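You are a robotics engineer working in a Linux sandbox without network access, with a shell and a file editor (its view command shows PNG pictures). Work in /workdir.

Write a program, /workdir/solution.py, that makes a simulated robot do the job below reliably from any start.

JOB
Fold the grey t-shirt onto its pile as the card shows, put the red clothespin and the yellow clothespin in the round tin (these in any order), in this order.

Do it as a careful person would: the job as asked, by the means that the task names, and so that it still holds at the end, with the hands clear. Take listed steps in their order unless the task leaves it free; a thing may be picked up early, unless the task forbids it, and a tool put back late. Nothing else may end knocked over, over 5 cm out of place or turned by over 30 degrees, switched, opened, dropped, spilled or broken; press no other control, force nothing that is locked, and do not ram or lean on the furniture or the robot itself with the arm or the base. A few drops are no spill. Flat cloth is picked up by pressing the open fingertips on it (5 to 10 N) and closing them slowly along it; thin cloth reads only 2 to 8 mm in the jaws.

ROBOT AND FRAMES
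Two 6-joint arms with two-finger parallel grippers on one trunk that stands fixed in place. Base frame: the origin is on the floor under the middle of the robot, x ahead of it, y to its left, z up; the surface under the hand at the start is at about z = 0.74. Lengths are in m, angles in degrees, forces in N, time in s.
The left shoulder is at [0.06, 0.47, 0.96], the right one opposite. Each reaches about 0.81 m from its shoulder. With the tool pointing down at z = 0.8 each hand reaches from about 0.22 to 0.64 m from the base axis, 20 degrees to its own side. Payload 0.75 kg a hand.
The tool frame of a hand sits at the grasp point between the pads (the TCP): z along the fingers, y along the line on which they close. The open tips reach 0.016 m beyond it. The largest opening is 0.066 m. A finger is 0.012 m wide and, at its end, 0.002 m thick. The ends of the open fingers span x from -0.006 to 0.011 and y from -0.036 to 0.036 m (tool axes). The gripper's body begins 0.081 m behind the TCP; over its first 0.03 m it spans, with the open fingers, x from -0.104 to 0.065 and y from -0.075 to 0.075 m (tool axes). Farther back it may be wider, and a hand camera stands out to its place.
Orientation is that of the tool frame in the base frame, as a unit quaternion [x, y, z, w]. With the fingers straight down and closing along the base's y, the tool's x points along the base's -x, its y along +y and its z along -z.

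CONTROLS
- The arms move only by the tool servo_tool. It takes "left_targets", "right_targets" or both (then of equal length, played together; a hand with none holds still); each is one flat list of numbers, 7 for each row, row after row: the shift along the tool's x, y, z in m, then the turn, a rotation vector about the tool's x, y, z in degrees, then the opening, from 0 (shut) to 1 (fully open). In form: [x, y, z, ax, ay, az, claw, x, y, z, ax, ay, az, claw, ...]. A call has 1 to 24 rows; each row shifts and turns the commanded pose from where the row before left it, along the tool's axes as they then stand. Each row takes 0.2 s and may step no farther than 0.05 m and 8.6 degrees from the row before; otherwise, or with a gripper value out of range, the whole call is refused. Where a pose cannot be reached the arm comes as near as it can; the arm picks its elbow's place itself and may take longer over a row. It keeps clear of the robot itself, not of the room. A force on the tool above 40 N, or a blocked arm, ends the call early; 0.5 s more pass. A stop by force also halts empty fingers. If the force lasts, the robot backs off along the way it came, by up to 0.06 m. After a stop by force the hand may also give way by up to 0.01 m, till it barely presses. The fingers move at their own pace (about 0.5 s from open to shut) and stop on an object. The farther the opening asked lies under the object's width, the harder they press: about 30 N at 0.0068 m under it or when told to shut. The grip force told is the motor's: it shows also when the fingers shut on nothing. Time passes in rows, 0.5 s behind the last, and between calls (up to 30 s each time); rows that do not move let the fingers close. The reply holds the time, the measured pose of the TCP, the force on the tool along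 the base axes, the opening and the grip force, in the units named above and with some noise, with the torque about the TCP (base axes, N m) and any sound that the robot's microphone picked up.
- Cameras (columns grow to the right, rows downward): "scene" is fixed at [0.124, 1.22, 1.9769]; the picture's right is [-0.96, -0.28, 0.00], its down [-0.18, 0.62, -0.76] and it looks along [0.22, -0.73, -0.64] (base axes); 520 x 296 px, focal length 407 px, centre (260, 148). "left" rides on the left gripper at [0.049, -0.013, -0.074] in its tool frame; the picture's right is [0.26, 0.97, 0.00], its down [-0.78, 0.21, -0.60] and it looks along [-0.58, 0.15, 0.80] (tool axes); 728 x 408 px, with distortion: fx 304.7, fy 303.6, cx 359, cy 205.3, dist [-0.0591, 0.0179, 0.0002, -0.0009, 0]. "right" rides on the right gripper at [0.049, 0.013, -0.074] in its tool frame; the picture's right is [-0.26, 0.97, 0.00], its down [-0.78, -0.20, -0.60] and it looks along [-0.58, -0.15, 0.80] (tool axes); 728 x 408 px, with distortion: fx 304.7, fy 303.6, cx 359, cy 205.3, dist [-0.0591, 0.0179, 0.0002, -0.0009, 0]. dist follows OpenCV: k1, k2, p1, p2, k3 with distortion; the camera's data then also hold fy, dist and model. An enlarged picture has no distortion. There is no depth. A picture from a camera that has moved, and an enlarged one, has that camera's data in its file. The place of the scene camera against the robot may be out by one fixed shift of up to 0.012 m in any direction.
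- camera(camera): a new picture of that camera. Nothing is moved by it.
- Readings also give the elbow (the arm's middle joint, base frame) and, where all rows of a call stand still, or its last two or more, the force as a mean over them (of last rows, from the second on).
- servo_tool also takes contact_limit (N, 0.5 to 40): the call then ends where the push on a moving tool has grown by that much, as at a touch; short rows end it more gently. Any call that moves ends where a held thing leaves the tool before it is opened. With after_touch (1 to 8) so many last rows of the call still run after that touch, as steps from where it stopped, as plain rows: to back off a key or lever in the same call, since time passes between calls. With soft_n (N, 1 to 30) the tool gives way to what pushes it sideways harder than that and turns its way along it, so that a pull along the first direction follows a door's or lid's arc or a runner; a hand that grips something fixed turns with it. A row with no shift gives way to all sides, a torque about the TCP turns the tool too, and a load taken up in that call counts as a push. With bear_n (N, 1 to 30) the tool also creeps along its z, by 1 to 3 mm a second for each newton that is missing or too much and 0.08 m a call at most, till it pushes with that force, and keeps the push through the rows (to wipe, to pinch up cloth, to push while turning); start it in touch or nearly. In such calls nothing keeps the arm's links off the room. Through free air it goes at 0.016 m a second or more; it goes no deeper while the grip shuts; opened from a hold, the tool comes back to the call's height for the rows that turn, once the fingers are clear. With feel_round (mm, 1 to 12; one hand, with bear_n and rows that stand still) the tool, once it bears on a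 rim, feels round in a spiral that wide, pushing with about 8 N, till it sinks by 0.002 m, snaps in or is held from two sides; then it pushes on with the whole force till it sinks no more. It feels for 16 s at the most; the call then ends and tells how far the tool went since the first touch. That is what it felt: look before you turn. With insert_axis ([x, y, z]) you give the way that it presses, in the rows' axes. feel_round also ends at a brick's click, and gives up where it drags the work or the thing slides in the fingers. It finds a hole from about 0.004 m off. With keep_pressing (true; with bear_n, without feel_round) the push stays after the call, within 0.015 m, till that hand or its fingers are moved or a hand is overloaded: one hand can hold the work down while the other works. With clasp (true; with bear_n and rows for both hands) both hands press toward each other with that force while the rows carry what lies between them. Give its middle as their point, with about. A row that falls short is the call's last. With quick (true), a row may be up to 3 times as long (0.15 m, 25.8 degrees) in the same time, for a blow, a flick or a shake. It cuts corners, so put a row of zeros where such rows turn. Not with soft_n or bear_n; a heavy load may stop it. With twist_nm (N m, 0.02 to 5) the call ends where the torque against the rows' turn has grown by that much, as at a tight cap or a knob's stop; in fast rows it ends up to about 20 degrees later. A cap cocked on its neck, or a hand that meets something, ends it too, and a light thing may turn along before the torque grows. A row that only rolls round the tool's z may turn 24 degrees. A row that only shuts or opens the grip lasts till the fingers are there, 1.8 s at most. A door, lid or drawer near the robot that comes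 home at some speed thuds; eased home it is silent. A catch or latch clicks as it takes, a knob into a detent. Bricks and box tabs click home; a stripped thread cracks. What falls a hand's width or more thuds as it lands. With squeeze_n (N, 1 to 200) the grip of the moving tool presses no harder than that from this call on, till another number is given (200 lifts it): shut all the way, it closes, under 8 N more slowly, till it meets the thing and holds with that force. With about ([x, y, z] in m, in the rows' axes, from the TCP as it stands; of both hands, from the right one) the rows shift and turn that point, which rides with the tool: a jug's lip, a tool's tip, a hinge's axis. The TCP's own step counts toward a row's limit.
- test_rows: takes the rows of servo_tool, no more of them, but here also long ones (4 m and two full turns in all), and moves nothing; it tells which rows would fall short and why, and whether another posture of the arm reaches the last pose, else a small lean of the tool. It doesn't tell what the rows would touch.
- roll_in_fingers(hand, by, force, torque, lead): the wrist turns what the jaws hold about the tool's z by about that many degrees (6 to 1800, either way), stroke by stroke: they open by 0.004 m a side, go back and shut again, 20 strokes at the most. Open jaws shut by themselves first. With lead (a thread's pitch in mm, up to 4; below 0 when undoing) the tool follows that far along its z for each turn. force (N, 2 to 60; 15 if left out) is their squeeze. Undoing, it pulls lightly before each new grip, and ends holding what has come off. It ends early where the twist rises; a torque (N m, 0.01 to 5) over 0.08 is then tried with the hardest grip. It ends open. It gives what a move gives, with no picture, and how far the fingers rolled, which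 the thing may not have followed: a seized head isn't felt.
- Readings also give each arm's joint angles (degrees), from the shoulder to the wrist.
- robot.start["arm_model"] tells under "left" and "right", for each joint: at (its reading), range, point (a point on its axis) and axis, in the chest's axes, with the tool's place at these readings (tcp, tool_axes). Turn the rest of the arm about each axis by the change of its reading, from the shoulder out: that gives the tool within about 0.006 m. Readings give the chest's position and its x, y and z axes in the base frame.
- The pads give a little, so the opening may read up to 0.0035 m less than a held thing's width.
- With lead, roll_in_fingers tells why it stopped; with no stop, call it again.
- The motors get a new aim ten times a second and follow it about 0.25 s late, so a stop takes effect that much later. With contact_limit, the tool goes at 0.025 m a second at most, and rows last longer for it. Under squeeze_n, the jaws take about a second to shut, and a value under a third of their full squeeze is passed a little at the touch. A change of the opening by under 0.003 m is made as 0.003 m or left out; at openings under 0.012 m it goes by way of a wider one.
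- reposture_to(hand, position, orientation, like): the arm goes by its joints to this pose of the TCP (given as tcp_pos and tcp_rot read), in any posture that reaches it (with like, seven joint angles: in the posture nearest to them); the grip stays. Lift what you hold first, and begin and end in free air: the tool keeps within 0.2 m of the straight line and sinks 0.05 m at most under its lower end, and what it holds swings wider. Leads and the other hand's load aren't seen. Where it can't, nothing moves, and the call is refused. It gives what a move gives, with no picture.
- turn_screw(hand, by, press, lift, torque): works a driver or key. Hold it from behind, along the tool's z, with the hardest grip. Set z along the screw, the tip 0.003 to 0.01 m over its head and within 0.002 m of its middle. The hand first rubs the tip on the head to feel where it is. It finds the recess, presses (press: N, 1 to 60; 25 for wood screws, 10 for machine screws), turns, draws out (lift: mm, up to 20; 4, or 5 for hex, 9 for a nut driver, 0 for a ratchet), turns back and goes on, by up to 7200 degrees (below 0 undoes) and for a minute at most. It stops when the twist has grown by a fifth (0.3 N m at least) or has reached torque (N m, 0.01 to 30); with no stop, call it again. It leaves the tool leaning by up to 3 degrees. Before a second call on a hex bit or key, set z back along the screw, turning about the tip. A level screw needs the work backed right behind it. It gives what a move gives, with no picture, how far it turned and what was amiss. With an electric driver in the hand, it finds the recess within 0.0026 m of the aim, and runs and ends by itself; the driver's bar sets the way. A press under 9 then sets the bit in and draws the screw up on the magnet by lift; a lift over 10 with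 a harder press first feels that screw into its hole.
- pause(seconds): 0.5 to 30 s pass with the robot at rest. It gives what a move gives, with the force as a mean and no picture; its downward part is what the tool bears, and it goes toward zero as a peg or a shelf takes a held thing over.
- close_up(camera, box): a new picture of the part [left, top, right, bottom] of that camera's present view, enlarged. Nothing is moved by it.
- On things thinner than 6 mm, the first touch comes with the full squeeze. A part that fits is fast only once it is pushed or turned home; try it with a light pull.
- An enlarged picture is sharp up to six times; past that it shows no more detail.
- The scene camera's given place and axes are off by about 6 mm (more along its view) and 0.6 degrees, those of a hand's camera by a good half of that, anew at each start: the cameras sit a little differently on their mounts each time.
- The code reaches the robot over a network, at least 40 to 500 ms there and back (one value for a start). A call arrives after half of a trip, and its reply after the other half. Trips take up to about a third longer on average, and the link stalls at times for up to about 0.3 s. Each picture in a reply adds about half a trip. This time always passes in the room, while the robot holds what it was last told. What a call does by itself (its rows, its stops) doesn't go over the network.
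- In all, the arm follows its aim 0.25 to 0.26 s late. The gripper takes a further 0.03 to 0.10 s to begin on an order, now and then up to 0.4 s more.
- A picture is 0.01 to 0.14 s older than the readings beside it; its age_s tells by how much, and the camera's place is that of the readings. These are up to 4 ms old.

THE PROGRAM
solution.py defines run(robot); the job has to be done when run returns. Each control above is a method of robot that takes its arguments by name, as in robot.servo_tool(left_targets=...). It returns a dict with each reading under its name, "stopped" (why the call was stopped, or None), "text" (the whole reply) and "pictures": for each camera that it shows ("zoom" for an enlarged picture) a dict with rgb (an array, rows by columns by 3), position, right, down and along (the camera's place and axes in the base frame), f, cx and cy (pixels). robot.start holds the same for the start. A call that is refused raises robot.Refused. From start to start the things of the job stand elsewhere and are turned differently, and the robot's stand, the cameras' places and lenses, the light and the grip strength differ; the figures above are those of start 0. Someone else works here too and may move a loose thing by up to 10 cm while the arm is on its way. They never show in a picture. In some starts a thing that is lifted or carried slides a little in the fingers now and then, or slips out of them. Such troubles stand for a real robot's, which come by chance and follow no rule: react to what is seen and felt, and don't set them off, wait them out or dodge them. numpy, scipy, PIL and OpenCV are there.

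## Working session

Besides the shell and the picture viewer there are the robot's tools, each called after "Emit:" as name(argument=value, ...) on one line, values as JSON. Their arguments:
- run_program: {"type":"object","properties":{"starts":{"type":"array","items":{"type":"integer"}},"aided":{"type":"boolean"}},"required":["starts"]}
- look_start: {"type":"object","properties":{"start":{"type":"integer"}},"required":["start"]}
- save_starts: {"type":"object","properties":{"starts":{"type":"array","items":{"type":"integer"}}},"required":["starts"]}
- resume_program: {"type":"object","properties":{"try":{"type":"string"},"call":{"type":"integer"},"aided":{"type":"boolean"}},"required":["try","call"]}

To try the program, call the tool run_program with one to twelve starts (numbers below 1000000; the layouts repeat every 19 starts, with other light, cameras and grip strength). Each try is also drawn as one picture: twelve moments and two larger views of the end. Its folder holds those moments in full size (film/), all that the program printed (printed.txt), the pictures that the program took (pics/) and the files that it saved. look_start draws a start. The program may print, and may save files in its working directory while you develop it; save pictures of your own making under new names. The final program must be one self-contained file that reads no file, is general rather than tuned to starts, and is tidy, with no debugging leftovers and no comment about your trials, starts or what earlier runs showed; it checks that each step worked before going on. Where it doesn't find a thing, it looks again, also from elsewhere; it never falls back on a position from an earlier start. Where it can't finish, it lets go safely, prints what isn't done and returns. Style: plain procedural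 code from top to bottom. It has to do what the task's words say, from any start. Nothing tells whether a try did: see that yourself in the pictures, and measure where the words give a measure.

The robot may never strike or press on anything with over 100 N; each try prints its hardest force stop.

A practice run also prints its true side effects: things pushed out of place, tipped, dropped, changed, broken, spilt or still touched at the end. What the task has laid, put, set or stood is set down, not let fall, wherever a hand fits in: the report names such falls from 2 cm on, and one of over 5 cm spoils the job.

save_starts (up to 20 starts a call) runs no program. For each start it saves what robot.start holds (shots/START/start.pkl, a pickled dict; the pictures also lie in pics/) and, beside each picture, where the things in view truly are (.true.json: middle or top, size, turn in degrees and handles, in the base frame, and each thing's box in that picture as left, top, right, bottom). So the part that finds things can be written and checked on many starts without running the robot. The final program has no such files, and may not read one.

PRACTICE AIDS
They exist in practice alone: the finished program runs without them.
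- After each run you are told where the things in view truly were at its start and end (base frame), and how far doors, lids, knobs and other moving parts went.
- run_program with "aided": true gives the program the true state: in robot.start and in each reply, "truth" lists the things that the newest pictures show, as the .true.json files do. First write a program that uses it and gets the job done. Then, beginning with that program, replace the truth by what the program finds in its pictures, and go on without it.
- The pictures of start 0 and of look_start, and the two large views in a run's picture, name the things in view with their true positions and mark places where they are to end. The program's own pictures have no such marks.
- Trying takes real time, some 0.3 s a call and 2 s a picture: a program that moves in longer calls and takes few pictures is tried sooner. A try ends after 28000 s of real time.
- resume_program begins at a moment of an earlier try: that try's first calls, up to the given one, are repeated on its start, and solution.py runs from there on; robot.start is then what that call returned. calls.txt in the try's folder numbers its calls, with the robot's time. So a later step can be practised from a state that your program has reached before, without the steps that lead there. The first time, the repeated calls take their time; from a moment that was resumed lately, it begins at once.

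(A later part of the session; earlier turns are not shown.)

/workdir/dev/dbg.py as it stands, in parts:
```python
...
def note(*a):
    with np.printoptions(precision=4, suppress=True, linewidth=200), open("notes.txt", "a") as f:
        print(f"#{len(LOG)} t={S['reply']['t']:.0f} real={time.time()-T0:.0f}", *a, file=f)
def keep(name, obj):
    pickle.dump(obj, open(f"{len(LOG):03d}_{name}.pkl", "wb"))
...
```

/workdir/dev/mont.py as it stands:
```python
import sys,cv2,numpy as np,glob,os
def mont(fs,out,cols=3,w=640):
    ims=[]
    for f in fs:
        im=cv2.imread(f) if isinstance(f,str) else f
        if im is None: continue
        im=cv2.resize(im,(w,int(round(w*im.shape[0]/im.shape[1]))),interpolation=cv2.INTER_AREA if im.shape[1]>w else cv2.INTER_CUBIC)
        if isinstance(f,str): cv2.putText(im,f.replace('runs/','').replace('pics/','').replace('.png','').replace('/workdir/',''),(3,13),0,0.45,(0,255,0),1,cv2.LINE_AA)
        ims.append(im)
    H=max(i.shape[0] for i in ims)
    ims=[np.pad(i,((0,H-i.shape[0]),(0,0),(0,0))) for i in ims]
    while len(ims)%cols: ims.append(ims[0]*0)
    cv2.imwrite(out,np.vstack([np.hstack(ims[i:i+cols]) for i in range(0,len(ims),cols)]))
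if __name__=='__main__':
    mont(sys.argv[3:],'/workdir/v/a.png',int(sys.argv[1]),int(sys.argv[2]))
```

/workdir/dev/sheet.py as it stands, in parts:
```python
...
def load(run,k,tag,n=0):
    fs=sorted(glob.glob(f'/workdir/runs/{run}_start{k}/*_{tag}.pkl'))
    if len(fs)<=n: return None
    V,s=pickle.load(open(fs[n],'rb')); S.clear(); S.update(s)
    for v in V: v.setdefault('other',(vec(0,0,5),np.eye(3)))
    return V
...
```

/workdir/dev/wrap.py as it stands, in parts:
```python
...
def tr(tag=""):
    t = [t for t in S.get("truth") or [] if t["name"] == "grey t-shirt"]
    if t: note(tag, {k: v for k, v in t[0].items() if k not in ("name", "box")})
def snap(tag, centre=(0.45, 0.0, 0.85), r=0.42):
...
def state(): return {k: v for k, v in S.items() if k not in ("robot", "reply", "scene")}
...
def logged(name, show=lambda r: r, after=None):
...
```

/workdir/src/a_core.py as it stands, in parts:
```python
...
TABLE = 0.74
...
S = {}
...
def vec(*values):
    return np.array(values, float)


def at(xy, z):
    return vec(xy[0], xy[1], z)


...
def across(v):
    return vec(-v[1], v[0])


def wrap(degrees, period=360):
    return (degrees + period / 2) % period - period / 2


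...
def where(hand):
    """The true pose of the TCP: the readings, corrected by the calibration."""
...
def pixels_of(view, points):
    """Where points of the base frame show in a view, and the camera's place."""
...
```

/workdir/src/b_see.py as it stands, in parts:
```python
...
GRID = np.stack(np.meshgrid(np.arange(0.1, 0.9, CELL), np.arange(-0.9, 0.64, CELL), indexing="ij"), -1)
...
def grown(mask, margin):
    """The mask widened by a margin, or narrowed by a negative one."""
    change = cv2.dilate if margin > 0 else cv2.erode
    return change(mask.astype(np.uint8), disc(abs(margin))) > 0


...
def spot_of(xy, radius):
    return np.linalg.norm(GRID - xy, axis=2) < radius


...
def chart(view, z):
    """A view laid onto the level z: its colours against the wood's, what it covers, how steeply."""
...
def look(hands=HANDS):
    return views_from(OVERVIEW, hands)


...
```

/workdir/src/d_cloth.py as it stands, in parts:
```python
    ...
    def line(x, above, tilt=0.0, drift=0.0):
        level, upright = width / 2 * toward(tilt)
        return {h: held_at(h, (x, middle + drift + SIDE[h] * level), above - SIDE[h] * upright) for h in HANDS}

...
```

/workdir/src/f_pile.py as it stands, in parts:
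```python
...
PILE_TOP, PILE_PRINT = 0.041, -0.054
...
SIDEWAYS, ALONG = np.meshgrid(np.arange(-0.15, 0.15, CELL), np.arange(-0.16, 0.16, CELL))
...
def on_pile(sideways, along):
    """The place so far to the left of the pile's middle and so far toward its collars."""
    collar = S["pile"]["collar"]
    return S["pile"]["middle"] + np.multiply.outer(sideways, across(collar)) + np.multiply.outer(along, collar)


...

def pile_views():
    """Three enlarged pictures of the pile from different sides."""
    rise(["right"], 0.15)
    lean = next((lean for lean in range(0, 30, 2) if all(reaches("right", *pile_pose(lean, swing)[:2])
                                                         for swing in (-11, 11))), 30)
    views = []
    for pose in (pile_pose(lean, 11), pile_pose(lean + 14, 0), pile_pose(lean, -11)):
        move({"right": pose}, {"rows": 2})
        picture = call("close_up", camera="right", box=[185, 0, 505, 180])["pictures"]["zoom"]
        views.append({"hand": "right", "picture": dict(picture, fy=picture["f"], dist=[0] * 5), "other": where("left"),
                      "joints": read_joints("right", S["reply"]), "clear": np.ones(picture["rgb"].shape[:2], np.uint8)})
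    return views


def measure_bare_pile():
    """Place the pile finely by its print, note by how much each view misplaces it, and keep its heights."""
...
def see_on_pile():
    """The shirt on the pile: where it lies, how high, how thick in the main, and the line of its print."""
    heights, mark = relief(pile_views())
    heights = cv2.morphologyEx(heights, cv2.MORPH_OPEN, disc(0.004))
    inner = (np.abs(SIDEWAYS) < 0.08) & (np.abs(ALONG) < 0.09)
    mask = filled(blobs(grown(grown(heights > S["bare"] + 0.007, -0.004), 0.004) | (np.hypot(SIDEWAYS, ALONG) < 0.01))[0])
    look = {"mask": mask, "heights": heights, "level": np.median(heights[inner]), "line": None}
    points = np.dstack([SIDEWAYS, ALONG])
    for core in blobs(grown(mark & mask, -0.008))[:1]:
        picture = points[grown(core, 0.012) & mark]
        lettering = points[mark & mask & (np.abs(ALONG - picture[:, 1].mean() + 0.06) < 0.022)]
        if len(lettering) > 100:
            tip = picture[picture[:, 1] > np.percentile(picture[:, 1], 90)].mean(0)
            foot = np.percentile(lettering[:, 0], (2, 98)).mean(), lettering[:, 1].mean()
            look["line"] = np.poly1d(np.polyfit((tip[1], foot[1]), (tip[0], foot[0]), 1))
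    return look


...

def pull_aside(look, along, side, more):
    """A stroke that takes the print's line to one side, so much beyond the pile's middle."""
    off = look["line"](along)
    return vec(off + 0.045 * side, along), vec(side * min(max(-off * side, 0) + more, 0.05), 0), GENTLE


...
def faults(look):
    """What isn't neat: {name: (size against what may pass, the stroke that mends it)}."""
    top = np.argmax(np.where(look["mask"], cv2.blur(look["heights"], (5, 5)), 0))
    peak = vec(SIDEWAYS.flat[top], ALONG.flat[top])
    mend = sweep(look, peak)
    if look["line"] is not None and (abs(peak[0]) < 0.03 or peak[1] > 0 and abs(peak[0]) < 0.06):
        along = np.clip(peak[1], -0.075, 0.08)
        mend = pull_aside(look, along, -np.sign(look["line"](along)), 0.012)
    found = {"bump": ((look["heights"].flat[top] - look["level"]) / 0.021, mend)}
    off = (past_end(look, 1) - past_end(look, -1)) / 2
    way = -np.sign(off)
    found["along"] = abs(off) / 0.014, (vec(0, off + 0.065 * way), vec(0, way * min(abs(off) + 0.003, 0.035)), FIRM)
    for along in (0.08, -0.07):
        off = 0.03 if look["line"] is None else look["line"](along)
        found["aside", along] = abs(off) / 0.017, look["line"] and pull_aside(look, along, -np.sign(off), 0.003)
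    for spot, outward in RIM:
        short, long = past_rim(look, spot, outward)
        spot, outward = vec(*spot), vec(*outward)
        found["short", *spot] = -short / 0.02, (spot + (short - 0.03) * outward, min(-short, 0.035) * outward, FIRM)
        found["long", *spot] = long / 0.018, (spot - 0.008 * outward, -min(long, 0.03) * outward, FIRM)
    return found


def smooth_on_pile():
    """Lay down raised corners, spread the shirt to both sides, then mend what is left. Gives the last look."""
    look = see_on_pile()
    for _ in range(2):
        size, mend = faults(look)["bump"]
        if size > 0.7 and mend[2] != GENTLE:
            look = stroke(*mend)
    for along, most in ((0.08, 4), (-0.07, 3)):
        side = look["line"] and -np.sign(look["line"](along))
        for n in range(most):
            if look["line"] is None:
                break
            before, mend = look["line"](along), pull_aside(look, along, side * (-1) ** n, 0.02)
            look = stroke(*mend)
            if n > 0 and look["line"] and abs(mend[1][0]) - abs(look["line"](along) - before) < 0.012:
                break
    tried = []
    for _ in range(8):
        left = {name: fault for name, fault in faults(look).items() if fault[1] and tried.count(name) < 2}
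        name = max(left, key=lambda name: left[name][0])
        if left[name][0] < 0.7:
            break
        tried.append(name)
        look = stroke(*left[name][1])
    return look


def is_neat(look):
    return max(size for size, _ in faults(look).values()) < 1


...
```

```bash
cd /workdir; for f in dbg wrap var1 fk3 fake2 build.sh st3 flow wipes big; do echo "#### $f"; cat dev/$f.py 2>/dev/null || cat dev/$f; done; ls /tmp/*.py
```

```text
#### dbg
# ---- development only
import os, pickle, time, json
_call = call
LOG = []
T0 = time.time()
def call(name, **arguments):
    t = time.time()
    reply = _call(name, **arguments)
    LOG.append((name, arguments, {k: v for k, v in reply.items() if k != "pictures"}, time.time() - t))
    if reply.get("truth"): S["truth"] = reply["truth"]
    if reply.get("stopped") or "out of reach" in reply.get("text", ""):
        note("STOP", name, reply.get("stopped"), reply["text"][:160].replace("\n", " "), reply["text"][-200:].replace("\n", " "))
    return reply
def note(*a):
    with np.printoptions(precision=4, suppress=True, linewidth=200), open("notes.txt", "a") as f:
        print(f"#{len(LOG)} t={S['reply']['t']:.0f} real={time.time()-T0:.0f}", *a, file=f)
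def keep(name, obj):
    pickle.dump(obj, open(f"{len(LOG):03d}_{name}.pkl", "wb"))
def startno():
    import re
    return int(re.search(r"start(\d+)", os.getcwd()).group(1))
def thing(name, truth=None):
    for t in truth or S["truth"]:
        if t["name"] == name: return t
def dump():
    pickle.dump(LOG, open("log.pkl", "wb"))
#### wrap
# ---- development wrappers
LIMIT = 3500
_call2 = call
def call(name, **a):
    if time.time() - T0 > LIMIT and not S.get("over"):
        S["over"] = 1; raise RuntimeError("time")
    return _call2(name, **a)
def tr(tag=""):
    t = [t for t in S.get("truth") or [] if t["name"] == "grey t-shirt"]
    if t: note(tag, {k: v for k, v in t[0].items() if k not in ("name", "box")})
def snap(tag, centre=(0.45, 0.0, 0.85), r=0.42):
    c = S["robot"].start["pictures"].get("scene") or S.get("scene")
    if c is None: c = call("camera", camera="scene")["pictures"]["scene"]
    S["scene"] = c
    d = (vec(*centre) - c["position"]) @ np.array([c["right"], c["down"], c["along"]]).T
    u, v, s = c["cx"] + c["f"] * d[0] / d[2], c["cy"] + c["f"] * d[1] / d[2], c["f"] * r / d[2]
    H, W = c["rgb"].shape[:2]
    box = [int(max(u - s, 0)), int(max(v - 0.75 * s, 0)), int(min(u + s, W)), int(min(v + 0.75 * s, H))]
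    try:
        im = call("close_up", camera="scene", box=box)["pictures"]["zoom"]["rgb"]
        cv2.imwrite(f"{len(LOG):03d}_{tag}.jpg", im[..., ::-1])
    except S["robot"].Refused as e: note("snap refused", e)
def state(): return {k: v for k, v in S.items() if k not in ("robot", "reply", "scene")}
_find_shirt = find_shirt
def find_shirt(views, *a, **k):
    if "things" in S: keep("see", (views, state())); tr("see")
    if S.get("snaps") == 2 and len(views) == 2: snap("flat", (0.42, 0.02, 0.75), 0.26)
    return _find_shirt(views, *a, **k)
def logged(name, show=lambda r: r, after=None):
    f = globals()[name]
    def g(*a, **k):
        note(">", name)
        r = f(*a, **k)
        note("<", name, show(r))
        if after: after()
        return r
    globals()[name] = g
_fit = fit_pattern
def fit_pattern(*a):
    f = _fit(*a)
    note("fit", round(heading(f["up"])), f["hem"], "gap", round(f["gap"], 4), "edge", round(f["edge"], 2), "print", round(area(a[0]["print"]), 4))
    return f
_try = try_pinch
def try_pinch(grips, *a):
    t = time.time(); _try(grips, *a)
    note("pinch", a, "real", round(time.time() - t), [(h, g[0], round(S["closing"].get(h, 0)), "lean", round(np.degrees(np.arccos(min(1, -where(h)[1][2, 2])))), "op", opening(h), S["reply"][h + "_grasp_force"], "tips", fingertips(*where(h))) for h, g in grips.items()])
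_move = move
def move(*way, **k):
    ok = _move(*way, **k)
    if k: return ok
    held = [h for h in HANDS if holds(h) and h in S["closing"] and S.get("snaps")]
    if held and any(h in w for w in way for h in held) and max(height(h) for h in held) > 0.15:
        p = np.mean([fingertips(*where(h)) for h in held], axis=0)
        snap("hang", (p[0], p[1], (p[2] + TABLE) / 2), 0.42 if len(held) > 1 else 0.28)
    return ok
_let_go = let_go
def let_go(*hands):
    if hands and S.get("snaps") == 2 and holds(*hands):
        p = np.mean([fingertips(*where(h)) for h in hands], axis=0); snap("release", p + (0.04, 0, 0), 0.3)
        note("release at", [fingertips(*where(h)) for h in hands], [opening(h) for h in hands])
    _let_go(*hands)
def zoom_view(hand, xy, z, more, swing):
    azimuth = bearing(hand, xy)
    def pose(lean):
        R = tipped(tool(azimuth + 90, lean, azimuth), swing, azimuth + 90)
        return at(xy, z) - R @ (0.5 * vec(-0.225, 0.103 * SIDE[hand], 0.969) + vec(0.049, -0.013 * SIDE[hand], -0.074)), R
    lean = next((l for l in range(0, 60, 2) if reaches(hand, *pose(l))), 60) + more
    move({hand: (*pose(lean), 1.0)}, {"rows": 2})
    u = 364 + 19 * SIDE[hand]
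    picture = call("close_up", camera=hand, box=[u - 150, 0, u + 150, 168])["pictures"]["zoom"]
    picture.setdefault("dist", [0] * 5); picture.setdefault("fy", picture["f"])
    return {"hand": hand, "picture": picture, "joints": read_joints(hand, S["reply"]), "lean": lean, "other": where(other(hand)), "clear": np.ones(picture["rgb"].shape[:2], np.uint8)}
def see_pile():
    views = [zoom_view("right", S["pile"]["middle"], 0.8, *a) for a in ((0, -12), (0, 12), (16, 0))]
    keep("zoom", (views, state())); tr("pile"); snap("pile", at(S["pile"]["middle"], 0.78), 0.2)
def setsnaps(n): return lambda: S.update(snaps=n)
for n in ("take_from_heap", "take_corner", "take_tail", "open_out", "near_fold", "fold_far_side", "fold_hem", "bring", "put_in_tin", "is_in_tin", "fold_shirt"): logged(n)
logged("box_of", lambda b: "L %.3f W %.3f F %.2f" % (b["length"], b["width"], b["full"]))
_look_at = look_at
def look_at(hand, xy, distance):
    views = _look_at(hand, xy, distance)
    if distance == 0.45: keep("pile", (views, state())); tr("wiped")
    return views
_see_print = see_print
def see_print():
    r = _see_print(); note("print", r); return r
_wipe = wipe
def wipe(*a):
    _wipe(*a); note("wipe", vec(*a[0], *a[1]), a[2:])
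_smooth = smooth_on_pile
def smooth_on_pile():
    S["snaps"] = 0; rise(["right"], 0.2); see_pile(); r = _smooth(); see_print(); see_pile(); return r
logged("put_on_pile")
logged("far_corner", lambda r: (r[0], r[1]["gap"]))
logged("clear_work_area", lambda r: S["things"], after=setsnaps(1))
_near = turn_over
def turn_over(*a):
    S["snaps"] = 2; note("> turn_over, face up", S["face up"]); r = _near(*a); note("< turn_over", r); return r
_lay = lay
def lay(*a):
    r = _lay(*a); note("lay", a, r, "apart %.3f" % hands_apart(), [(opening(h), S["reply"][h + "_force"]) for h in HANDS]); return r
_run = run
def run(robot):
    try:
        variant(startno()); _run(robot)
    except Exception:
        import traceback
        note(traceback.format_exc()); print("EXC")
    finally:
        dump()
#### var1
STARTS = [0, 1, 2, 3, 4, 5, 8, 10, 11, 12, 14, 17]
def variant(k):
    i = (STARTS + [k]).index(k) % 12
    V["touch"] = [(0.016, 0.5), (0.008, 2.5)][i % 2]
    V["air lean"] = (0, -25)[i // 2 % 2]
    V["release"], V["drag"] = [(0.08, 0.04), (0.08, 0.02), (0.06, 0.03)][i // 4]
    print(list(V.values()))
#### fk3
step=[0]
def shirt_of(mask,pr=False):
    return {'mask':mask,'print':mask if pr else mask&False,'chart':{'seen':np.ones_like(mask)}}
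def pat(collar,hem,x0): return sol.patch(sol.on_pattern({'hem':np.array(hem),'up':sol.toward(collar)},sol.PATTERN))&(sol.GRID[...,0]>x0)
def see_shirt(*hands):
    sol.move({h: sol.posture(h, sol.OVERVIEW) for h in hands}, {"rows": 1})
    e,m=S['spot']; xc=e+.092; P=lambda *p:sol.patch(np.array(p))
    if sys._getframe(1).f_code.co_name=='take_from_heap': return shirt_of(P((.38,.09),(.5,-.2),(.55,0)))
    seq=[lambda:shirt_of(S['heap']),lambda:shirt_of(P((.4,-.01),(.5,.3),(.35,.3))),
         lambda:shirt_of(pat(130,(e+.14,m-.23),e),True),
         lambda:shirt_of(pat(97,(e+.15,m-.21),e),True),lambda:shirt_of(pat(90,(xc,m-.226),xc-.104)),
         lambda:shirt_of(pat(90,(xc,m-.226),xc-.104)&(sol.GRID[...,0]<xc+.104)),
         lambda:shirt_of(P((xc-.1,m-.22),(xc+.1,m-.22),(xc+.1,m+.03),(xc-.1,m+.03)))]
    step[0]+=1; return seq[step[0]-1]()
sol.see_shirt=see_shirt
sol.snap=lambda *a:None
sol.opening=lambda h:min(f.op[h],0.066) if f.op[h]>0 else 0.008
sol.is_in_tin=lambda p:True

sol.see_print=lambda:(sol.look_at("right",S["pile"]["middle"],0.45),{"tip":np.array([.02,.04]),"picture":np.array([.01,.02]),"lettering":np.array([-.015,-.04])})[1]
#### fake2
"""dry run with real survey data and scripted perception"""
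import sys; sys.path.insert(0,'/workdir/dev')
from fake import *
import glob
k=int(sys.argv[1]); d=f'/tmp/fake_start{k}'; os.makedirs(d,exist_ok=True); os.chdir(d)
if os.path.exists('notes.txt'): os.remove('notes.txt')
V,E=pickle.load(open(glob.glob(f'/workdir/runs/00[56]_start{k%19}/027_survey.pkl')[0],'rb'))
S=sol.S
for x in V: x.setdefault('other',(np.array([0,0,5.]),np.eye(3)))
def survey():
    for q in sol.SURVEY: sol.views_from(q)
    S['errors']=E; sol.map_table(V); S['things']={n:sol.find_thing(V[4:],n) for n in sol.SIZE}; S['heap']=sol.find_shirt(V[-2:])['mask']
    S['errors']={h:np.zeros(12) for h in E}; return []
sol.survey=survey
sol.find_thing0=sol.find_thing
def ft(views,n): return sol.find_thing0(views,n) if len(views)>4 else S['things'][n]
sol.find_thing=ft
sol.opening=lambda h:0.01
sol.keep=lambda *a:None
exec(open(sys.argv[2]).read())
f=Fake(k); sol.run(f); report(f); print(open('notes.txt').read() if len(sys.argv)>3 else ''.join(l for l in open('notes.txt') if not l.startswith('#') or 'Trace' in l))
#### build.sh
#!/bin/bash
# build.sh parts... -> solution.py
cd /workdir; : > solution.py; for f in "$@"; do cat $f >> solution.py; printf '\n\n' >> solution.py; done; python3 -m py_compile solution.py
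#### st3
import sys,pickle,time; sys.path.insert(0,'/workdir/dev')
from big import *
def tiles(V,r,label=''):
    xy=on_pile(SIDEWAYS,ALONG)+S['misplaced'][0]; H=np.where(r['cloth'],r['height'],0)
    rgb=cv2.remap(V[0]['picture']['rgb'],pixels_of(V[0],np.dstack([xy,H+TABLE+PILE_TOP]))[0],None,cv2.INTER_LINEAR)
    hm=cv2.applyColorMap(np.clip((r['height']+.026)/.1*255,0,255).astype(np.uint8),cv2.COLORMAP_TURBO)
    hm[r['print']&~grown(r['print'],-.002)]=0
    out=[]
    for im in ((255*(rgb[...,::-1]/255)**.7).astype(np.uint8),hm):
        im=cv2.resize(im[::-1,::-1],None,fx=2,fy=2,interpolation=cv2.INTER_CUBIC).copy()
        cv2.rectangle(im,px(.1075,.122),px(-.1075,-.122),(255,255,255),1); out.append(im)
    cv2.putText(out[0],str(label),(3,16),0,.55,(0,0,255),2)
    return out
def px(s,a): return int(round((.149-s)*1000)),int(round((.159-a)*1000))
if __name__=='__main__':
    ims=[]
    for k in (0,1,4,6,8,10,15,16):
        V=load('017',k,'bare',0); register_pile(V); m=S['misplaced']; V=load('017',k,'bare',1); S['misplaced']=m
        t=time.time(); r=relief(V); c=r['cloth']
        print(k,round(time.time()-t,1),np.percentile(r['height'][grown(c,-.015)],(2,50,98)),SIDEWAYS[c].min(),SIDEWAYS[c].max(),ALONG[c].min(),ALONG[c].max())
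        ims+=tiles(V,r,k)
    mont(ims,'/workdir/v/a.png',6,250)
#### flow
import sys,re
run=sys.argv[1]
for k in sys.argv[2].split(','):
    out=[]
    for l in open(f'/workdir/runs/{run}_start{k}/notes.txt'):
        m=re.match(r'#(\d+) t=\d+ real=(\d+) (.*)',l)
        if not m: continue
        n,r,t=m.groups()
        if t.startswith('> ') and t.split()[1].strip(',') in('take_from_heap','take_corner','turn_over','fold_far_side','fold_hem','put_on_pile'): out.append(f"{t.split()[1].strip(',').replace('take_','').replace('fold_','')}@{r}")
        elif t.startswith('< far_corner'): out.append(re.search(r"\((None|'[a-z ]+')",t)[1])
        elif t.startswith('STOP'): out.append(f'STOP#{n}')
        elif t.startswith('wipe '): out.append('w')
        elif t.startswith('< fold_shirt'): out.append(f'done@{r}')
        elif t.startswith('pinch') and "'op', 0.0," in t: out.append('miss')
        elif 'Traceback' in t: out.append('EXC')
    print(k,' '.join(out),'end',r)
#### wipes
"""wipes.py run starts [cols] : pile charts in the pile's axes, with the next wipe drawn"""
import sys; sys.path.insert(0,'/workdir/dev')
from big import *
def pile_tile(V,res=0.0016,half=0.15,z=None):
    c,m=S['pile']['collar'],S['pile']['middle']; st=np.arange(half,-half,-res)
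    xy=m+st[:,None,None]*c+st[None,:,None]*across(c); P=np.dstack([xy,np.full(xy.shape[:2],z or .8)])
    v=V[0]; im=cv2.remap(v['picture']['rgb'],pixels_of(v,P)[0],None,cv2.INTER_CUBIC); im=(255*(im/255)**.7).astype(np.uint8)[...,::-1].copy()
    px=lambda s,a:(int((half-s)/res),int((half-a)/res))
    cv2.rectangle(im,px(.1075,.122),px(-.1075,-.122),(0,160,0),1)
    t=[t for t in S.get('truth',[]) if t['name']=='grey t-shirt']
    if t:
        t=t[0]
        for p,col in zip(t['own_corners']+[t['neck']],[(255,0,0),(0,0,255),(0,200,255),(255,120,0),(0,255,0)]): d=p[:2]-m; cv2.circle(im,px(d@across(c),d@c),2,col[::-1],-1)
        cv2.putText(im,'%.0f %.2f'%((t['top_z']-.781)*1000,t['lies_open']),(3,im.shape[0]-4),0,.45,(0,0,255),1,cv2.LINE_AA)
    return im,px
if __name__=='__main__':
    run=sys.argv[1]; cols=int(sys.argv[3]) if len(sys.argv)>3 else 8; ims=[]
    for k in sys.argv[2].split(','):
        notes=open(f'/workdir/runs/{run}_start{k}/notes.txt').read()
        W=[(int(m[1]),[float(x) for x in m[2].split()]) for m in re.finditer(r'#(\d+) .* wipe \[(.*?)\]',notes)]
        nums=[int(os.path.basename(f)[:3]) for f in sorted(glob.glob(f'/workdir/runs/{run}_start{k}/*_pile.pkl'))]; row=[]
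        for n,a in enumerate(nums[:cols]):
            im,px=pile_tile(load(run,k,'pile',n),res=0.3*cols/1500)
            for c,w in W:
                if a<c<(nums+[9999])[n+1]: cv2.arrowedLine(im,px(*w[:2]),px(*w[2:]),(255,0,255),1,tipLength=.25)
            cv2.putText(im,k,(3,14),0,.5,(0,0,255),1); row.append(im)
        if row: ims+=row+[row[0]*0]*(cols-len(row))
    mont(ims,'/workdir/v/a.png',cols,ims[0].shape[1])
#### big
import sys; sys.path.insert(0,'/workdir/dev')
from sheet import *
def fine(V,box,z=TABLE+.004,res=0.0007):
    X,Y=np.meshgrid(np.arange(box[1],box[0],-res),np.arange(box[3],box[2],-res),indexing='ij'); P=np.dstack([X,Y,X*0+z]); best=np.full(X.shape,9.); out=np.zeros(X.shape+(3,),np.uint8)
    for v in V:
        px,place=pixels_of(v,P); sl=np.hypot(X-place[0],Y-place[1])/(place[2]-z); ok=(cv2.remap(v['clear'],px,None,cv2.INTER_NEAREST)>0)&(sl<best)
        out[ok]=cv2.remap(v['picture']['rgb'],px,None,cv2.INTER_CUBIC)[ok]; best[ok]=sl[ok]
    out=(255*(out/255)**0.6).astype(np.uint8)[...,::-1].copy()
    for x in np.arange(np.ceil(box[0]/.05)*.05,box[1],.05):
        for y in np.arange(np.ceil(box[2]/.05)*.05,box[3],.05): cv2.circle(out,(int((box[3]-y)/res),int((box[1]-x)/res)),1,(0,0,255),-1)
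        cv2.putText(out,'%.2f'%x,(0,int((box[1]-x)/res)+4),0,.4,(255,0,0),1)
    for y in np.arange(np.ceil(box[2]/.05)*.05,box[3],.05): cv2.putText(out,'%.2f'%y,(int((box[3]-y)/res)-14,10),0,.4,(255,0,0),1)
    return out
if __name__=='__main__':
    ims=[]
    for a in sys.argv[1:]:
        r,k,t,*n=a.split(':'); ims.append(fine(load(r,k,t,int(n[0]) if n else 0),(.18,.72,-.3,.34)))
    mont(ims,'/workdir/v/a.png',2,ims[0].shape[1])
def true_pile(run,k):
    L=pickle.load(open(f'/workdir/runs/{run}_start{k}/log.pkl','rb'))
    return [t for n,a,r,_ in L for t in r.get('truth') or [] if 'folded' in t['name'] and t['centre'][2]>.76]
/tmp/fc.py
/tmp/fc2.py
/tmp/fo.py
/tmp/p1.py
/tmp/p2.py
/tmp/p3.py
/tmp/pk.py
/tmp/sp.py
/tmp/st.py
/tmp/t1.py
/tmp/t16.py
/tmp/t2.py
```

```bash
cd /workdir; cat /tmp/t16.py; echo ------; cat dev/sheet.py dev/fake.py dev/seq.py; ls runs/016_start2 | head -100; nproc; free -g
```

```text
import sys,pickle,time; sys.path.insert(0,'/workdir/dev')
from st3 import *
ims=[]
for k in (0,16):
        V=load('017',k,'bare',0); register_pile(V); ims+=tiles(V,relief(V),k)
for k,n in ((1,0),(1,1),(2,0),(2,1),(3,0),(5,0),(5,1),(8,0),(8,1)):
        V=load('016',k,'zoom',n); cs=[]
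        for v in V:
            y=chart(v,TABLE+PILE_TOP+.024)['yellow']&spot_of(on_pile(0,-.01),.1); cs.append(GRID[y].mean(0))
        S['misplaced']=[c-np.mean(cs,0)-.008*across(S['pile']['collar']) for c in cs]
        r=relief(V); c=r['cloth']
        print(k,n,np.percentile(r['height'][grown(c,-.015)],(2,50,98,100)),SIDEWAYS[c].min().round(3),SIDEWAYS[c].max().round(3),ALONG[c].min().round(3),ALONG[c].max().round(3),area(r['print']))
        pickle.dump(r,open(f'/tmp/r{k}_{n}.pkl','wb'))
        ims+=tiles(V,r,k)
mont(ims,'/workdir/v/a.png',6,250)
------
"""sheet.py run tags starts : charts of kept views"""
exec(open('/workdir/dev/ld.py').read())
def load(run,k,tag,n=0):
    fs=sorted(glob.glob(f'/workdir/runs/{run}_start{k}/*_{tag}.pkl'))
    if len(fs)<=n: return None
    V,s=pickle.load(open(fs[n],'rb')); S.clear(); S.update(s)
    for v in V: v.setdefault('other',(vec(0,0,5),np.eye(3)))
    return V
def tile(run,k,tag,n=0,box=(.14,.74,-.36,.40),gain=1.6):
    V=load(run,k,tag,n)
    if V is None: return np.zeros((int((box[1]-box[0])/CELL),int((box[3]-box[2])/CELL),3),np.uint8)
    sh=find_shirt(V); c=merged([chart(v,TABLE+.004) for v in V]); im=np.ascontiguousarray(255*(c['rgb']/255)**(1/gain)*c['seen'][...,None])
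    if sh: draw(im,outline(sh['mask']),(0,255,255))
    t=[t for t in S.get('truth',[]) if t['name']=='grey t-shirt']
    if t and 'own_corners' in t[0]:
        for p,col in zip(t[0]['own_corners']+[t[0]['neck']],[(255,0,0),(0,0,255),(0,200,255),(255,120,0),(0,255,0)]): dot(im,p[:2],col)
    return show(im,f'{k} {tag}',box)
if __name__=='__main__':
    run,tags,ks=sys.argv[1],sys.argv[2].split(','),sys.argv[3].split(',')
    w=int(sys.argv[4]) if len(sys.argv)>4 else 380
    mont([tile(run,k,t) for k in ks for t in tags],'/workdir/v/a.png',len(tags) if len(tags)>2 else 4,w)
"""dry run of solution.py with a kinematic stand-in robot (catches crashes and refused rows)"""
import sys,os,pickle,json,numpy as np
sys.path.insert(0,'/workdir'); sys.path.insert(0,'/workdir/dev')
from scipy.spatial.transform import Rotation as Rot
import solution as sol
class Fake:
    class Refused(Exception): pass
    def __init__(s,k):
        s.start=pickle.load(open(f'/workdir/shots/{k%19}/start.pkl','rb')); s.start['truth']=json.load(open(f'/workdir/shots/{k%19}/pics/000_scene.true.json'))['things']
        s.pose={h:[np.array(s.start[h+'_tcp_pos']),Rot.from_quat(s.start[h+'_tcp_rot']).as_matrix()] for h in ('left','right')}; s.t=0; s.op={'left':.066,'right':.066}; s.trace=[]
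    def rep(s):
        r=dict(s.start); r['t']=round(s.t,1); r['pictures']=dict(r['pictures'],zoom=r['pictures']['scene']); r['stopped']=None; r['text']=''
        for h,(p,R) in s.pose.items():
            r[h+'_tcp_pos']=list(p); r[h+'_tcp_rot']=list(Rot.from_matrix(R).as_quat()); r[h+'_opening']=max(0.003,s.op[h])
            q=sol.joints_for(h,p,R)
            if q is not None: r[h+'_joint angles']=list(np.insert(q*(sol.MIRROR if h=='left' else 1),2,0))
        return r
    def servo_tool(s,**k):
        tr={}
        for h in s.pose:
            if h+'_targets' in k:
                rows=np.array(k[h+'_targets']).reshape(-1,7); assert 1<=len(rows)<=24; m=3 if k.get('quick') else 1; bad=0; tr[h]=[]
                for r in rows:
                    assert np.linalg.norm(r[:3])<=0.05*m and (np.linalg.norm(r[3:6])<=8.6*m or np.linalg.norm(r[3:5])<1e-6) and 0<=r[6]<=1,r
                    p,R=s.pose[h]; s.pose[h]=[p+R@r[:3],R@Rot.from_rotvec(r[3:6],degrees=True).as_matrix()]; s.op[h]=r[6]*0.066
                    q=sol.joints_for(h,*s.pose[h]); tr[h].append((*s.pose[h],q))
                    if q is None or q[1]>70 or q[4]>126 or abs(q[5])>175: bad+=1; last=s.pose[h][0],q
                if bad: print('!!! unreachable rows',h,bad,last)
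        for i in range(len(rows)):
            P={h:(tr[h][i] if h in tr else (*s.pose[h],sol.joints_for(h,*s.pose[h]))) for h in s.pose}
            s.trace.append(P)
        s.t+=0.2*len(rows)+0.8; return s.rep()
    def __getattr__(s,n): return lambda **k: s.rep()
def report(f):
    def pts(h,P): 
        e,w,p,R=sol.chain(h,P[h][2]); return np.array([p,p-0.1*R[:,2],w,(w+e)/2,e])
    d=[np.linalg.norm(pts('left',P)[:,None]-pts('right',P),axis=2).min() for P in f.trace if P['left'][2] is not None and P['right'][2] is not None]
    jump=max(np.abs(a[h][2]-b[h][2]).max() for a,b in zip(f.trace,f.trace[1:]) for h in a if a[h][2] is not None and b[h][2] is not None)
    print('sim time',f.t,'rows',len(f.trace),'least gap',round(min(d),3),'at row',np.argmin(d),'largest joint step',round(jump,1))
if __name__=='__main__':
    k=int(sys.argv[1]); d=f'/tmp/fake_start{k}'; os.makedirs(d,exist_ok=True); os.chdir(d)
    if os.path.exists('notes.txt'): os.remove('notes.txt')
    sol.calibrate=lambda v:0
    f=Fake(k); sol.run(f); report(f)
"""seq.py run starts [w] [first] [count]: all 'see' charts of runs, one row a start"""
import sys; sys.path.insert(0,'/workdir/dev')
from sheet import *
run,ks=sys.argv[1],sys.argv[2].split(','); w=int(sys.argv[3]) if len(sys.argv)>3 else 240
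a=int(sys.argv[4]) if len(sys.argv)>4 else 1; n=int(sys.argv[5]) if len(sys.argv)>5 else 8
ims=[]
for k in ks:
    fs=sorted(glob.glob(f'/workdir/runs/{run}_start{k}/*_see.pkl'))
    for i in range(a,a+n):
        im=tile(run,k,'see',i,box=(.17,.75,-.34,.38))
        if i<len(fs): cv2.putText(im,'#'+os.path.basename(fs[i])[:3],(3,40),0,0.7,(0,0,255),2)
        ims.append(im)
mont(ims,'/workdir/v/a.png',int(sys.argv[6]) if len(sys.argv)>6 else n,w)
030_see.pkl
087_see.pkl
094_see.pkl
100_hang.jpg
102_see.pkl
105_hang.jpg
107_hang.jpg
111_see.pkl
115_hang.jpg
121_see.pkl
127_hang.jpg
129_release.jpg
133_see.pkl
134_flat.jpg
138_release.jpg
142_see.pkl
143_flat.jpg
147_release.jpg
151_see.pkl
152_flat.jpg
157_hang.jpg
159_release.jpg
166_zoom.pkl
167_pile.jpg
169_pile.pkl
174_pile.pkl
179_pile.pkl
184_pile.pkl
189_pile.pkl
194_pile.pkl
199_pile.pkl
204_pile.pkl
206_pile.pkl
212_zoom.pkl
213_pile.jpg
calls.txt
film
film.png
log.pkl
notes.txt
pics
printed.txt
solution.py
2
               total        used        free      shared  buff/cache   available
Mem:               3           0           3           0           0           3
Swap:              0           0           0
```

```bash
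cd /workdir; cat dev/ld.py; cat > dev/st3.py <<'EOF'
import sys,pickle,time; sys.path.insert(0,'/workdir/dev')
from big import *
def px(s,a): return int(round((.149-s)*1000)),int(round((.159-a)*1000))
def tiles(V,look,label='',mend=None):
    xy=on_pile(SIDEWAYS,ALONG)+S['misplaced'][0]; H=np.where(look['mask'],look['heights'],0)
    rgb=cv2.remap(V[0]['picture']['rgb'],pixels_of(V[0],np.dstack([xy,H+TABLE+PILE_TOP]))[0],None,cv2.INTER_LINEAR)
    hm=cv2.applyColorMap(np.clip((look['heights']+.026)/.1*255,0,255).astype(np.uint8),cv2.COLORMAP_TURBO)
    hm[look['mask']&~grown(look['mask'],-.002)]=0
    out=[]
    for im in ((255*(rgb[...,::-1]/255)**.7).astype(np.uint8),hm):
        im=cv2.resize(im[::-1,::-1],None,fx=2,fy=2,interpolation=cv2.INTER_CUBIC).copy()
        cv2.rectangle(im,px(.1025,.12),px(-.1025,-.12),(255,255,255),1)
        if look['line'] is not None: cv2.line(im,px(look['line'](.1),.1),px(look['line'](-.1),-.1),(0,255,0),1)
        if mend is not None: cv2.arrowedLine(im,px(*mend[0]),px(*(mend[0]+mend[1])),(255,0,255),2,tipLength=.25)
        out.append(im)
    cv2.putText(out[0],str(label),(3,16),0,.55,(0,0,255),2)
    return out
def look_from(V):
    g=see_on_pile.__globals__; old=g['pile_views']; g['pile_views']=lambda:V
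    try: return see_on_pile()
    finally: g['pile_views']=old
def bare_from(V):
    g=see_on_pile.__globals__; old=g['pile_views']; g['pile_views']=lambda:V
    try: measure_bare_pile()
    finally: g['pile_views']=old
def worst(F,n=4): return [(k if isinstance(k,str) else ' '.join(map(str,k)),round(float(v[0]),2)) for k,v in sorted(F.items(),key=lambda kv:-kv[1][0])[:n]]
EOF
cat > /tmp/t16.py <<'EOF'
import sys,pickle,time; sys.path.insert(0,'/workdir/dev')
from st3 import *
ims=[]
V=load('017',0,'bare',0); bare_from(V); bare=S['bare']
for k,n in ((1,0),(1,1),(2,0),(2,1),(3,0),(5,0),(5,1),(8,0),(8,1)):
        V=load('016',k,'zoom',n); cs=[]
        for v in V:
            y=chart(v,TABLE+PILE_TOP+.024)['yellow']&spot_of(on_pile(0,-.01),.1); cs.append(GRID[y].mean(0))
        S['misplaced']=[c-np.mean(cs,0)-.008*across(S['pile']['collar']) for c in cs]; S['bare']=bare
        t=time.process_time(); look=look_from(V); F=faults(look)
        print(k,n,round(time.process_time()-t,1),'level',round(look['level'],3),worst(F))
        ims+=tiles(V,look,f'{k} {n}',max(F.values(),key=lambda f:f[0])[1])
mont(ims,'/workdir/v/a.png',6,250)
EOF
python /tmp/t16.py
```

```text
import sys,glob,pickle,json,os; sys.path.insert(0,'/workdir/dev')
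import numpy as np, cv2
from mont import mont
np.set_printoptions(precision=3,suppress=True,linewidth=200)
for f in sorted(glob.glob('/workdir/src/[a-y]_*.py')): exec(compile(open(f).read(),f,'exec'))
def load_survey(k):
    v,e=pickle.load(open(glob.glob(f'/workdir/runs/00[56]_start{k}/027_survey.pkl')[0],'rb')); S.clear(); S['errors']=e; [x.setdefault('other',(vec(0,0,5),np.eye(3))) for x in v]; return v
def truth(k): return json.load(open(f'/workdir/shots/{k%19}/pics/000_scene.true.json'))['things']
def th(k,name): return next((t for t in truth(k) if t['name']==name),None)
def show(im,label='',box=None):
    im=np.asarray(im)
    if im.ndim==2: im=np.dstack([im*(255 if im.dtype==bool else 1)]*3)
    im=np.clip(im,0,255).astype(np.uint8)
    if box: (c0,r0),(c1,r1)=cell_of(np.array(box).reshape(2,2).T); im=im[max(r0,0):r1,max(c0,0):c1]
    im=im[::-1,::-1,::-1].copy(); cv2.putText(im,str(label),(3,16),0,0.55,(0,255,0),1,cv2.LINE_AA); return im
def draw(im,pts,col,closed=True): cv2.polylines(im,[cell_of(np.array(pts))],closed,col,1)
def dot(im,p,col,r=3): cv2.circle(im,tuple(int(v) for v in cell_of(np.array(p))),r,col,-1)
1 0 0.5 level 0.024 [('short -0.045 -0.118', 1.6), ('short -0.104 -0.055', 1.4), ('bump', 1.24), ('aside -0.07', 1.11)]
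1 1 0.5 level 0.024 [('long -0.104 0.05', 1.22), ('long -0.104 -0.055', 1.0), ('aside 0.08', 0.9), ('short -0.045 -0.118', 0.7)]
2 0 0.5 level 0.022 [('bump', 1.33), ('along', 1.15), ('short -0.104 -0.055', 1.13), ('short -0.045 -0.118', 1.0)]
2 1 0.5 level 0.024 [('bump', 0.86), ('short -0.045 -0.118', 0.8), ('long 0.104 0.05', 0.67), ('aside -0.07', 0.66)]
3 0 0.5 level 0.026 [('short -0.104 0.05', 1.2), ('short -0.104 -0.055', 1.0), ('short -0.045 -0.118', 0.7), ('aside -0.07', 0.66)]
5 0 0.6 level 0.018 [('short -0.104 0.05', 1.23), ('short 0.045 -0.118', 1.23), ('short -0.045 -0.118', 1.1), ('along', 1.08)]
5 1 0.6 level 0.022 [('short -0.104 0.05', 1.7), ('short 0.045 -0.118', 1.1), ('along', 0.89), ('short -0.104 -0.055', 0.6)]
8 0 0.5 level 0.03 [('short -0.104 -0.055', 3.35), ('aside -0.07', 3.22), ('short -0.045 -0.118', 3.2), ('short 0.045 -0.118', 2.03)]
8 1 0.6 level 0.026 [('bump', 1.14), ('short 0.045 -0.118', 0.9), ('short -0.045 -0.118', 0.9), ('along', 0.68)]
```

View /workdir/v/a.png

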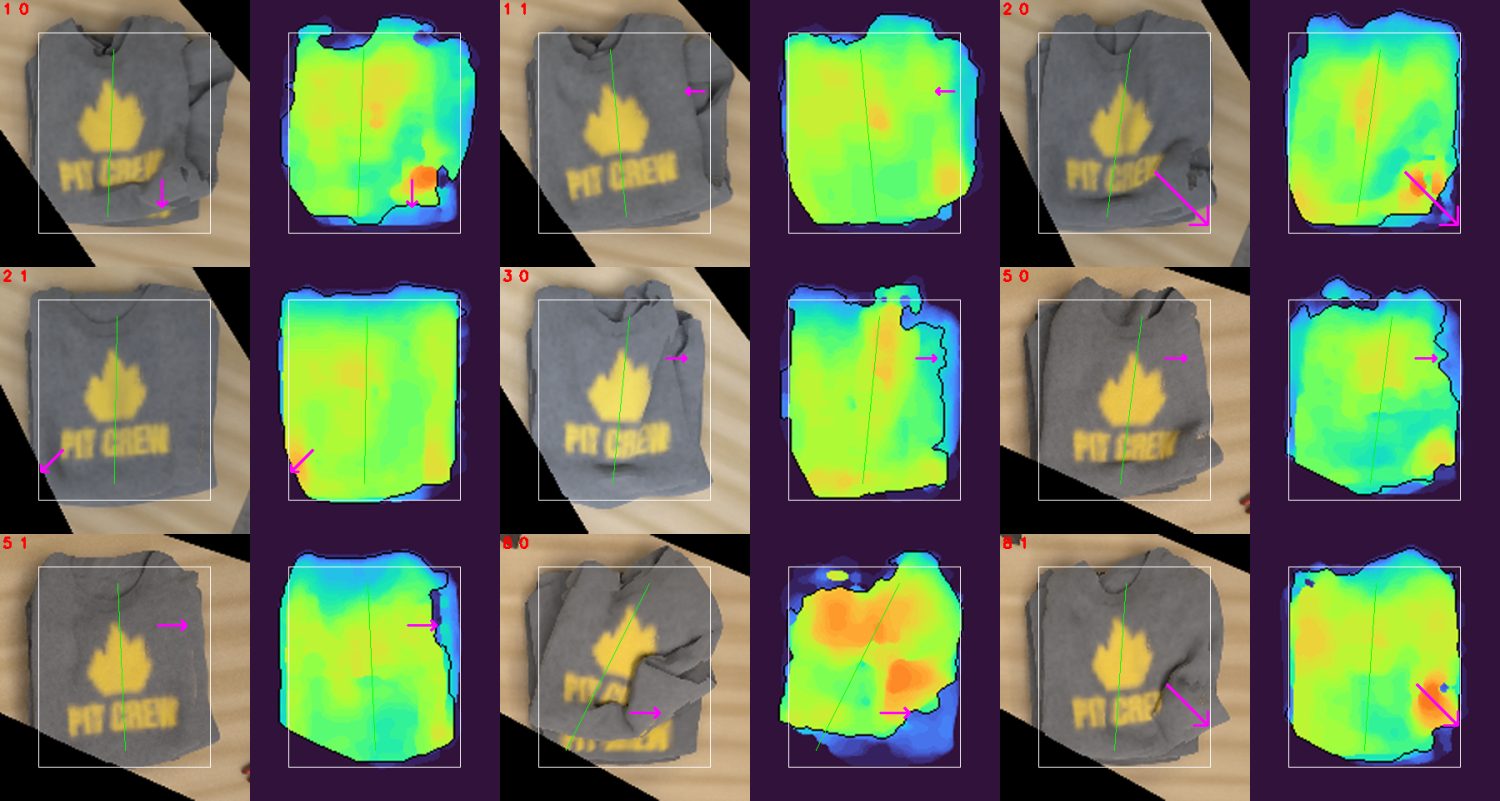

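```bash
cd /workdir; df -h . | tail -1; du -sh runs; python - <<'EOF'
import re
p='src/f_pile.py'; s=open(p).read()
s=s.replace('''look = {"mask": mask, "heights": heights, "level": np.median(heights[inner]), "line": None}''','''look = {"mask": mask, "heights": heights, "level": np.median(heights[inner]), "line": np.poly1d(0), "front": False}''')
s=s.replace('''            look["line"] = np.poly1d(np.polyfit((tip[1], foot[1]), (tip[0], foot[0]), 1))
''','''            look.update(front=True, line=np.poly1d(np.polyfit((tip[1], foot[1]), (tip[0], foot[0]), 1)))
''')
s=s.replace('''    if look["line"] is not None and (abs(peak[0]) < 0.03 or peak[1] > 0 and abs(peak[0]) < 0.06):
        along = np.clip(peak[1], -0.075, 0.08)
        mend = pull_aside(look, along, -np.sign(look["line"](along)), 0.012)
''','''    if abs(peak[0]) < (0.06 if peak[1] > 0 else 0.03):
        mend = pull_aside(look, np.clip(peak[1], -0.075, 0.08), 0.012)
''')
s=s.replace('''        off = 0.03 if look["line"] is None else look["line"](along)
        found["aside", along] = abs(off) / 0.017, look["line"] and pull_aside(look, along, -np.sign(off), 0.003)
''','''        found["aside", along] = abs(look["line"](along)) / 0.017, pull_aside(look, along, 0.003)
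''')
s=s.replace('''def pull_aside(look, along, side, more):
    """A stroke that takes the print's line to one side, so much beyond the pile's middle."""
    off = look["line"](along)
''','''def pull_aside(look, along, more, side=None):
    """A stroke that takes the print's line so much beyond the pile's middle, or to a given side."""
    off = look["line"](along)
    side = side or (1 if off < 0 else -1)
''')
s=s.replace('''        side = look["line"] and -np.sign(look["line"](along))
        for n in range(most):
            if look["line"] is None:
                break
            before, mend = look["line"](along), pull_aside(look, along, side * (-1) ** n, 0.02)
            look = stroke(*mend)
            if n > 0 and look["line"] and abs(mend[1][0]) - abs(look["line"](along) - before) < 0.012:
                break
''','''        side = None
        for n in range(most * look["front"]):
            before, mend = look["line"](along), pull_aside(look, along, 0.02, side)
            look, side = stroke(*mend), -np.sign(mend[1][0])
            if n > 0 and abs(mend[1][0]) - abs(look["line"](along) - before) < 0.012:
                break
''')
s=s.replace('''if fault[1] and tried.count(name) < 2}''','''if tried.count(name) < 2}''')
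s=s.replace('''    return max(size for size, _ in faults(look).values()) < 1''','''    return look["front"] and max(size for size, _ in faults(look).values()) < 1''')
open(p,'w').write(s)

p='dev/wrap.py'; s=open(p).read()
s=s.replace('LIMIT = 3500','LIMIT = 4500')
a=s.index('def zoom_view'); b=s.index('def setsnaps'); s=s[:a]+s[b:]
a=s.index('_look_at = look_at'); b=s.index('logged("put_on_pile")')
s=s[:a]+'''_pile_views = pile_views
def pile_views():
    S["snaps"] = 0
    views = _pile_views()
    keep("zoom", ([{k: v for k, v in view.items() if k != "clear"} for view in views], state())); tr("pile")
    return views
_see_on_pile = see_on_pile
def see_on_pile():
    look = _see_on_pile()
    note("faults", "level %.3f" % look["level"], look["front"], [(k if isinstance(k, str) else " ".join(map(str, k)), round(float(v[0]), 2)) for k, v in sorted(faults(look).items(), key=lambda kv: -kv[1][0])[:4]])
    return look
_stroke = stroke
def stroke(*a):
    note("stroke", vec(*a[0], *a[1], *a[2][0], *a[2][1])); return _stroke(*a)
_smooth = smooth_on_pile
def smooth_on_pile():
    r = _smooth(); snap("pile", at(S["pile"]["middle"], 0.78), 0.2); return r
logged("measure_bare_pile", lambda r: (S["misplaced"], S["pile"]["middle"]), after=lambda: S.update(snaps=2))
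logged("lay_again")
'''+s[b:]
open(p,'w').write(s)
EOF
cat > dev/var1.py <<'EOF'
STARTS = [0, 3, 4, 6, 7, 9, 10, 11, 12, 14, 16, 17]
def variant(k):
    i = (STARTS + [k]).index(k) % 12
    V["kept"] = [(0, 0), (14, 0.05)][i % 2]
    print(list(V.values()))
EOF
python /tmp/t16.py | head -3; sed -n 1,400p src/f_pile.py | grep -n "line" 
```

```text
/dev/vda        252G  7.8G   74G  10% /
6.2G	runs
1 0 0.5 level 0.024 [('short -0.045 -0.118', 1.6), ('short -0.104 -0.055', 1.4), ('bump', 1.24), ('aside -0.07', 1.11)]
1 1 0.5 level 0.024 [('long -0.104 0.05', 1.22), ('long -0.104 -0.055', 1.0), ('aside 0.08', 0.9), ('short -0.045 -0.118', 0.7)]
2 0 0.6 level 0.022 [('bump', 1.33), ('along', 1.15), ('short -0.104 -0.055', 1.13), ('short -0.045 -0.118', 1.0)]
68:        for line, sums in zip(cost.swapaxes(0, axis)[::way], total.swapaxes(0, axis)[::way]):
71:            path = line + np.min([path, wide[:, 1:-3] + 0.15, wide[:, 3:-1] + 0.15, wide[:, :-4] + 0.4, wide[:, 4:] + 0.4], 0)
89:    """The shirt on the pile: where it lies, how high, how thick in the main, and the line of its print."""
94:    look = {"mask": mask, "heights": heights, "level": np.median(heights[inner]), "line": np.poly1d(0), "front": False}
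102:            look.update(front=True, line=np.poly1d(np.polyfit((tip[1], foot[1]), (tip[0], foot[0]), 1)))
189:    """A stroke that takes the print's line so much beyond the pile's middle, or to a given side."""
190:    off = look["line"](along)
198:    line = peak - np.arange(0.012, 0.06, CELL)[:, None] * outward
199:    cells = np.round((line - (SIDEWAYS[0, 0], ALONG[0, 0])) / CELL).astype(int)
200:    foot = line[np.argmin(np.maximum(look["heights"][cells[:, 1], cells[:, 0]], look["level"] + 0.004))] - 0.008 * outward
217:        found["aside", along] = abs(look["line"](along)) / 0.017, pull_aside(look, along, 0.003)
236:            before, mend = look["line"](along), pull_aside(look, along, 0.02, side)
238:            if n > 0 and abs(mend[1][0]) - abs(look["line"](along) - before) < 0.012:
```

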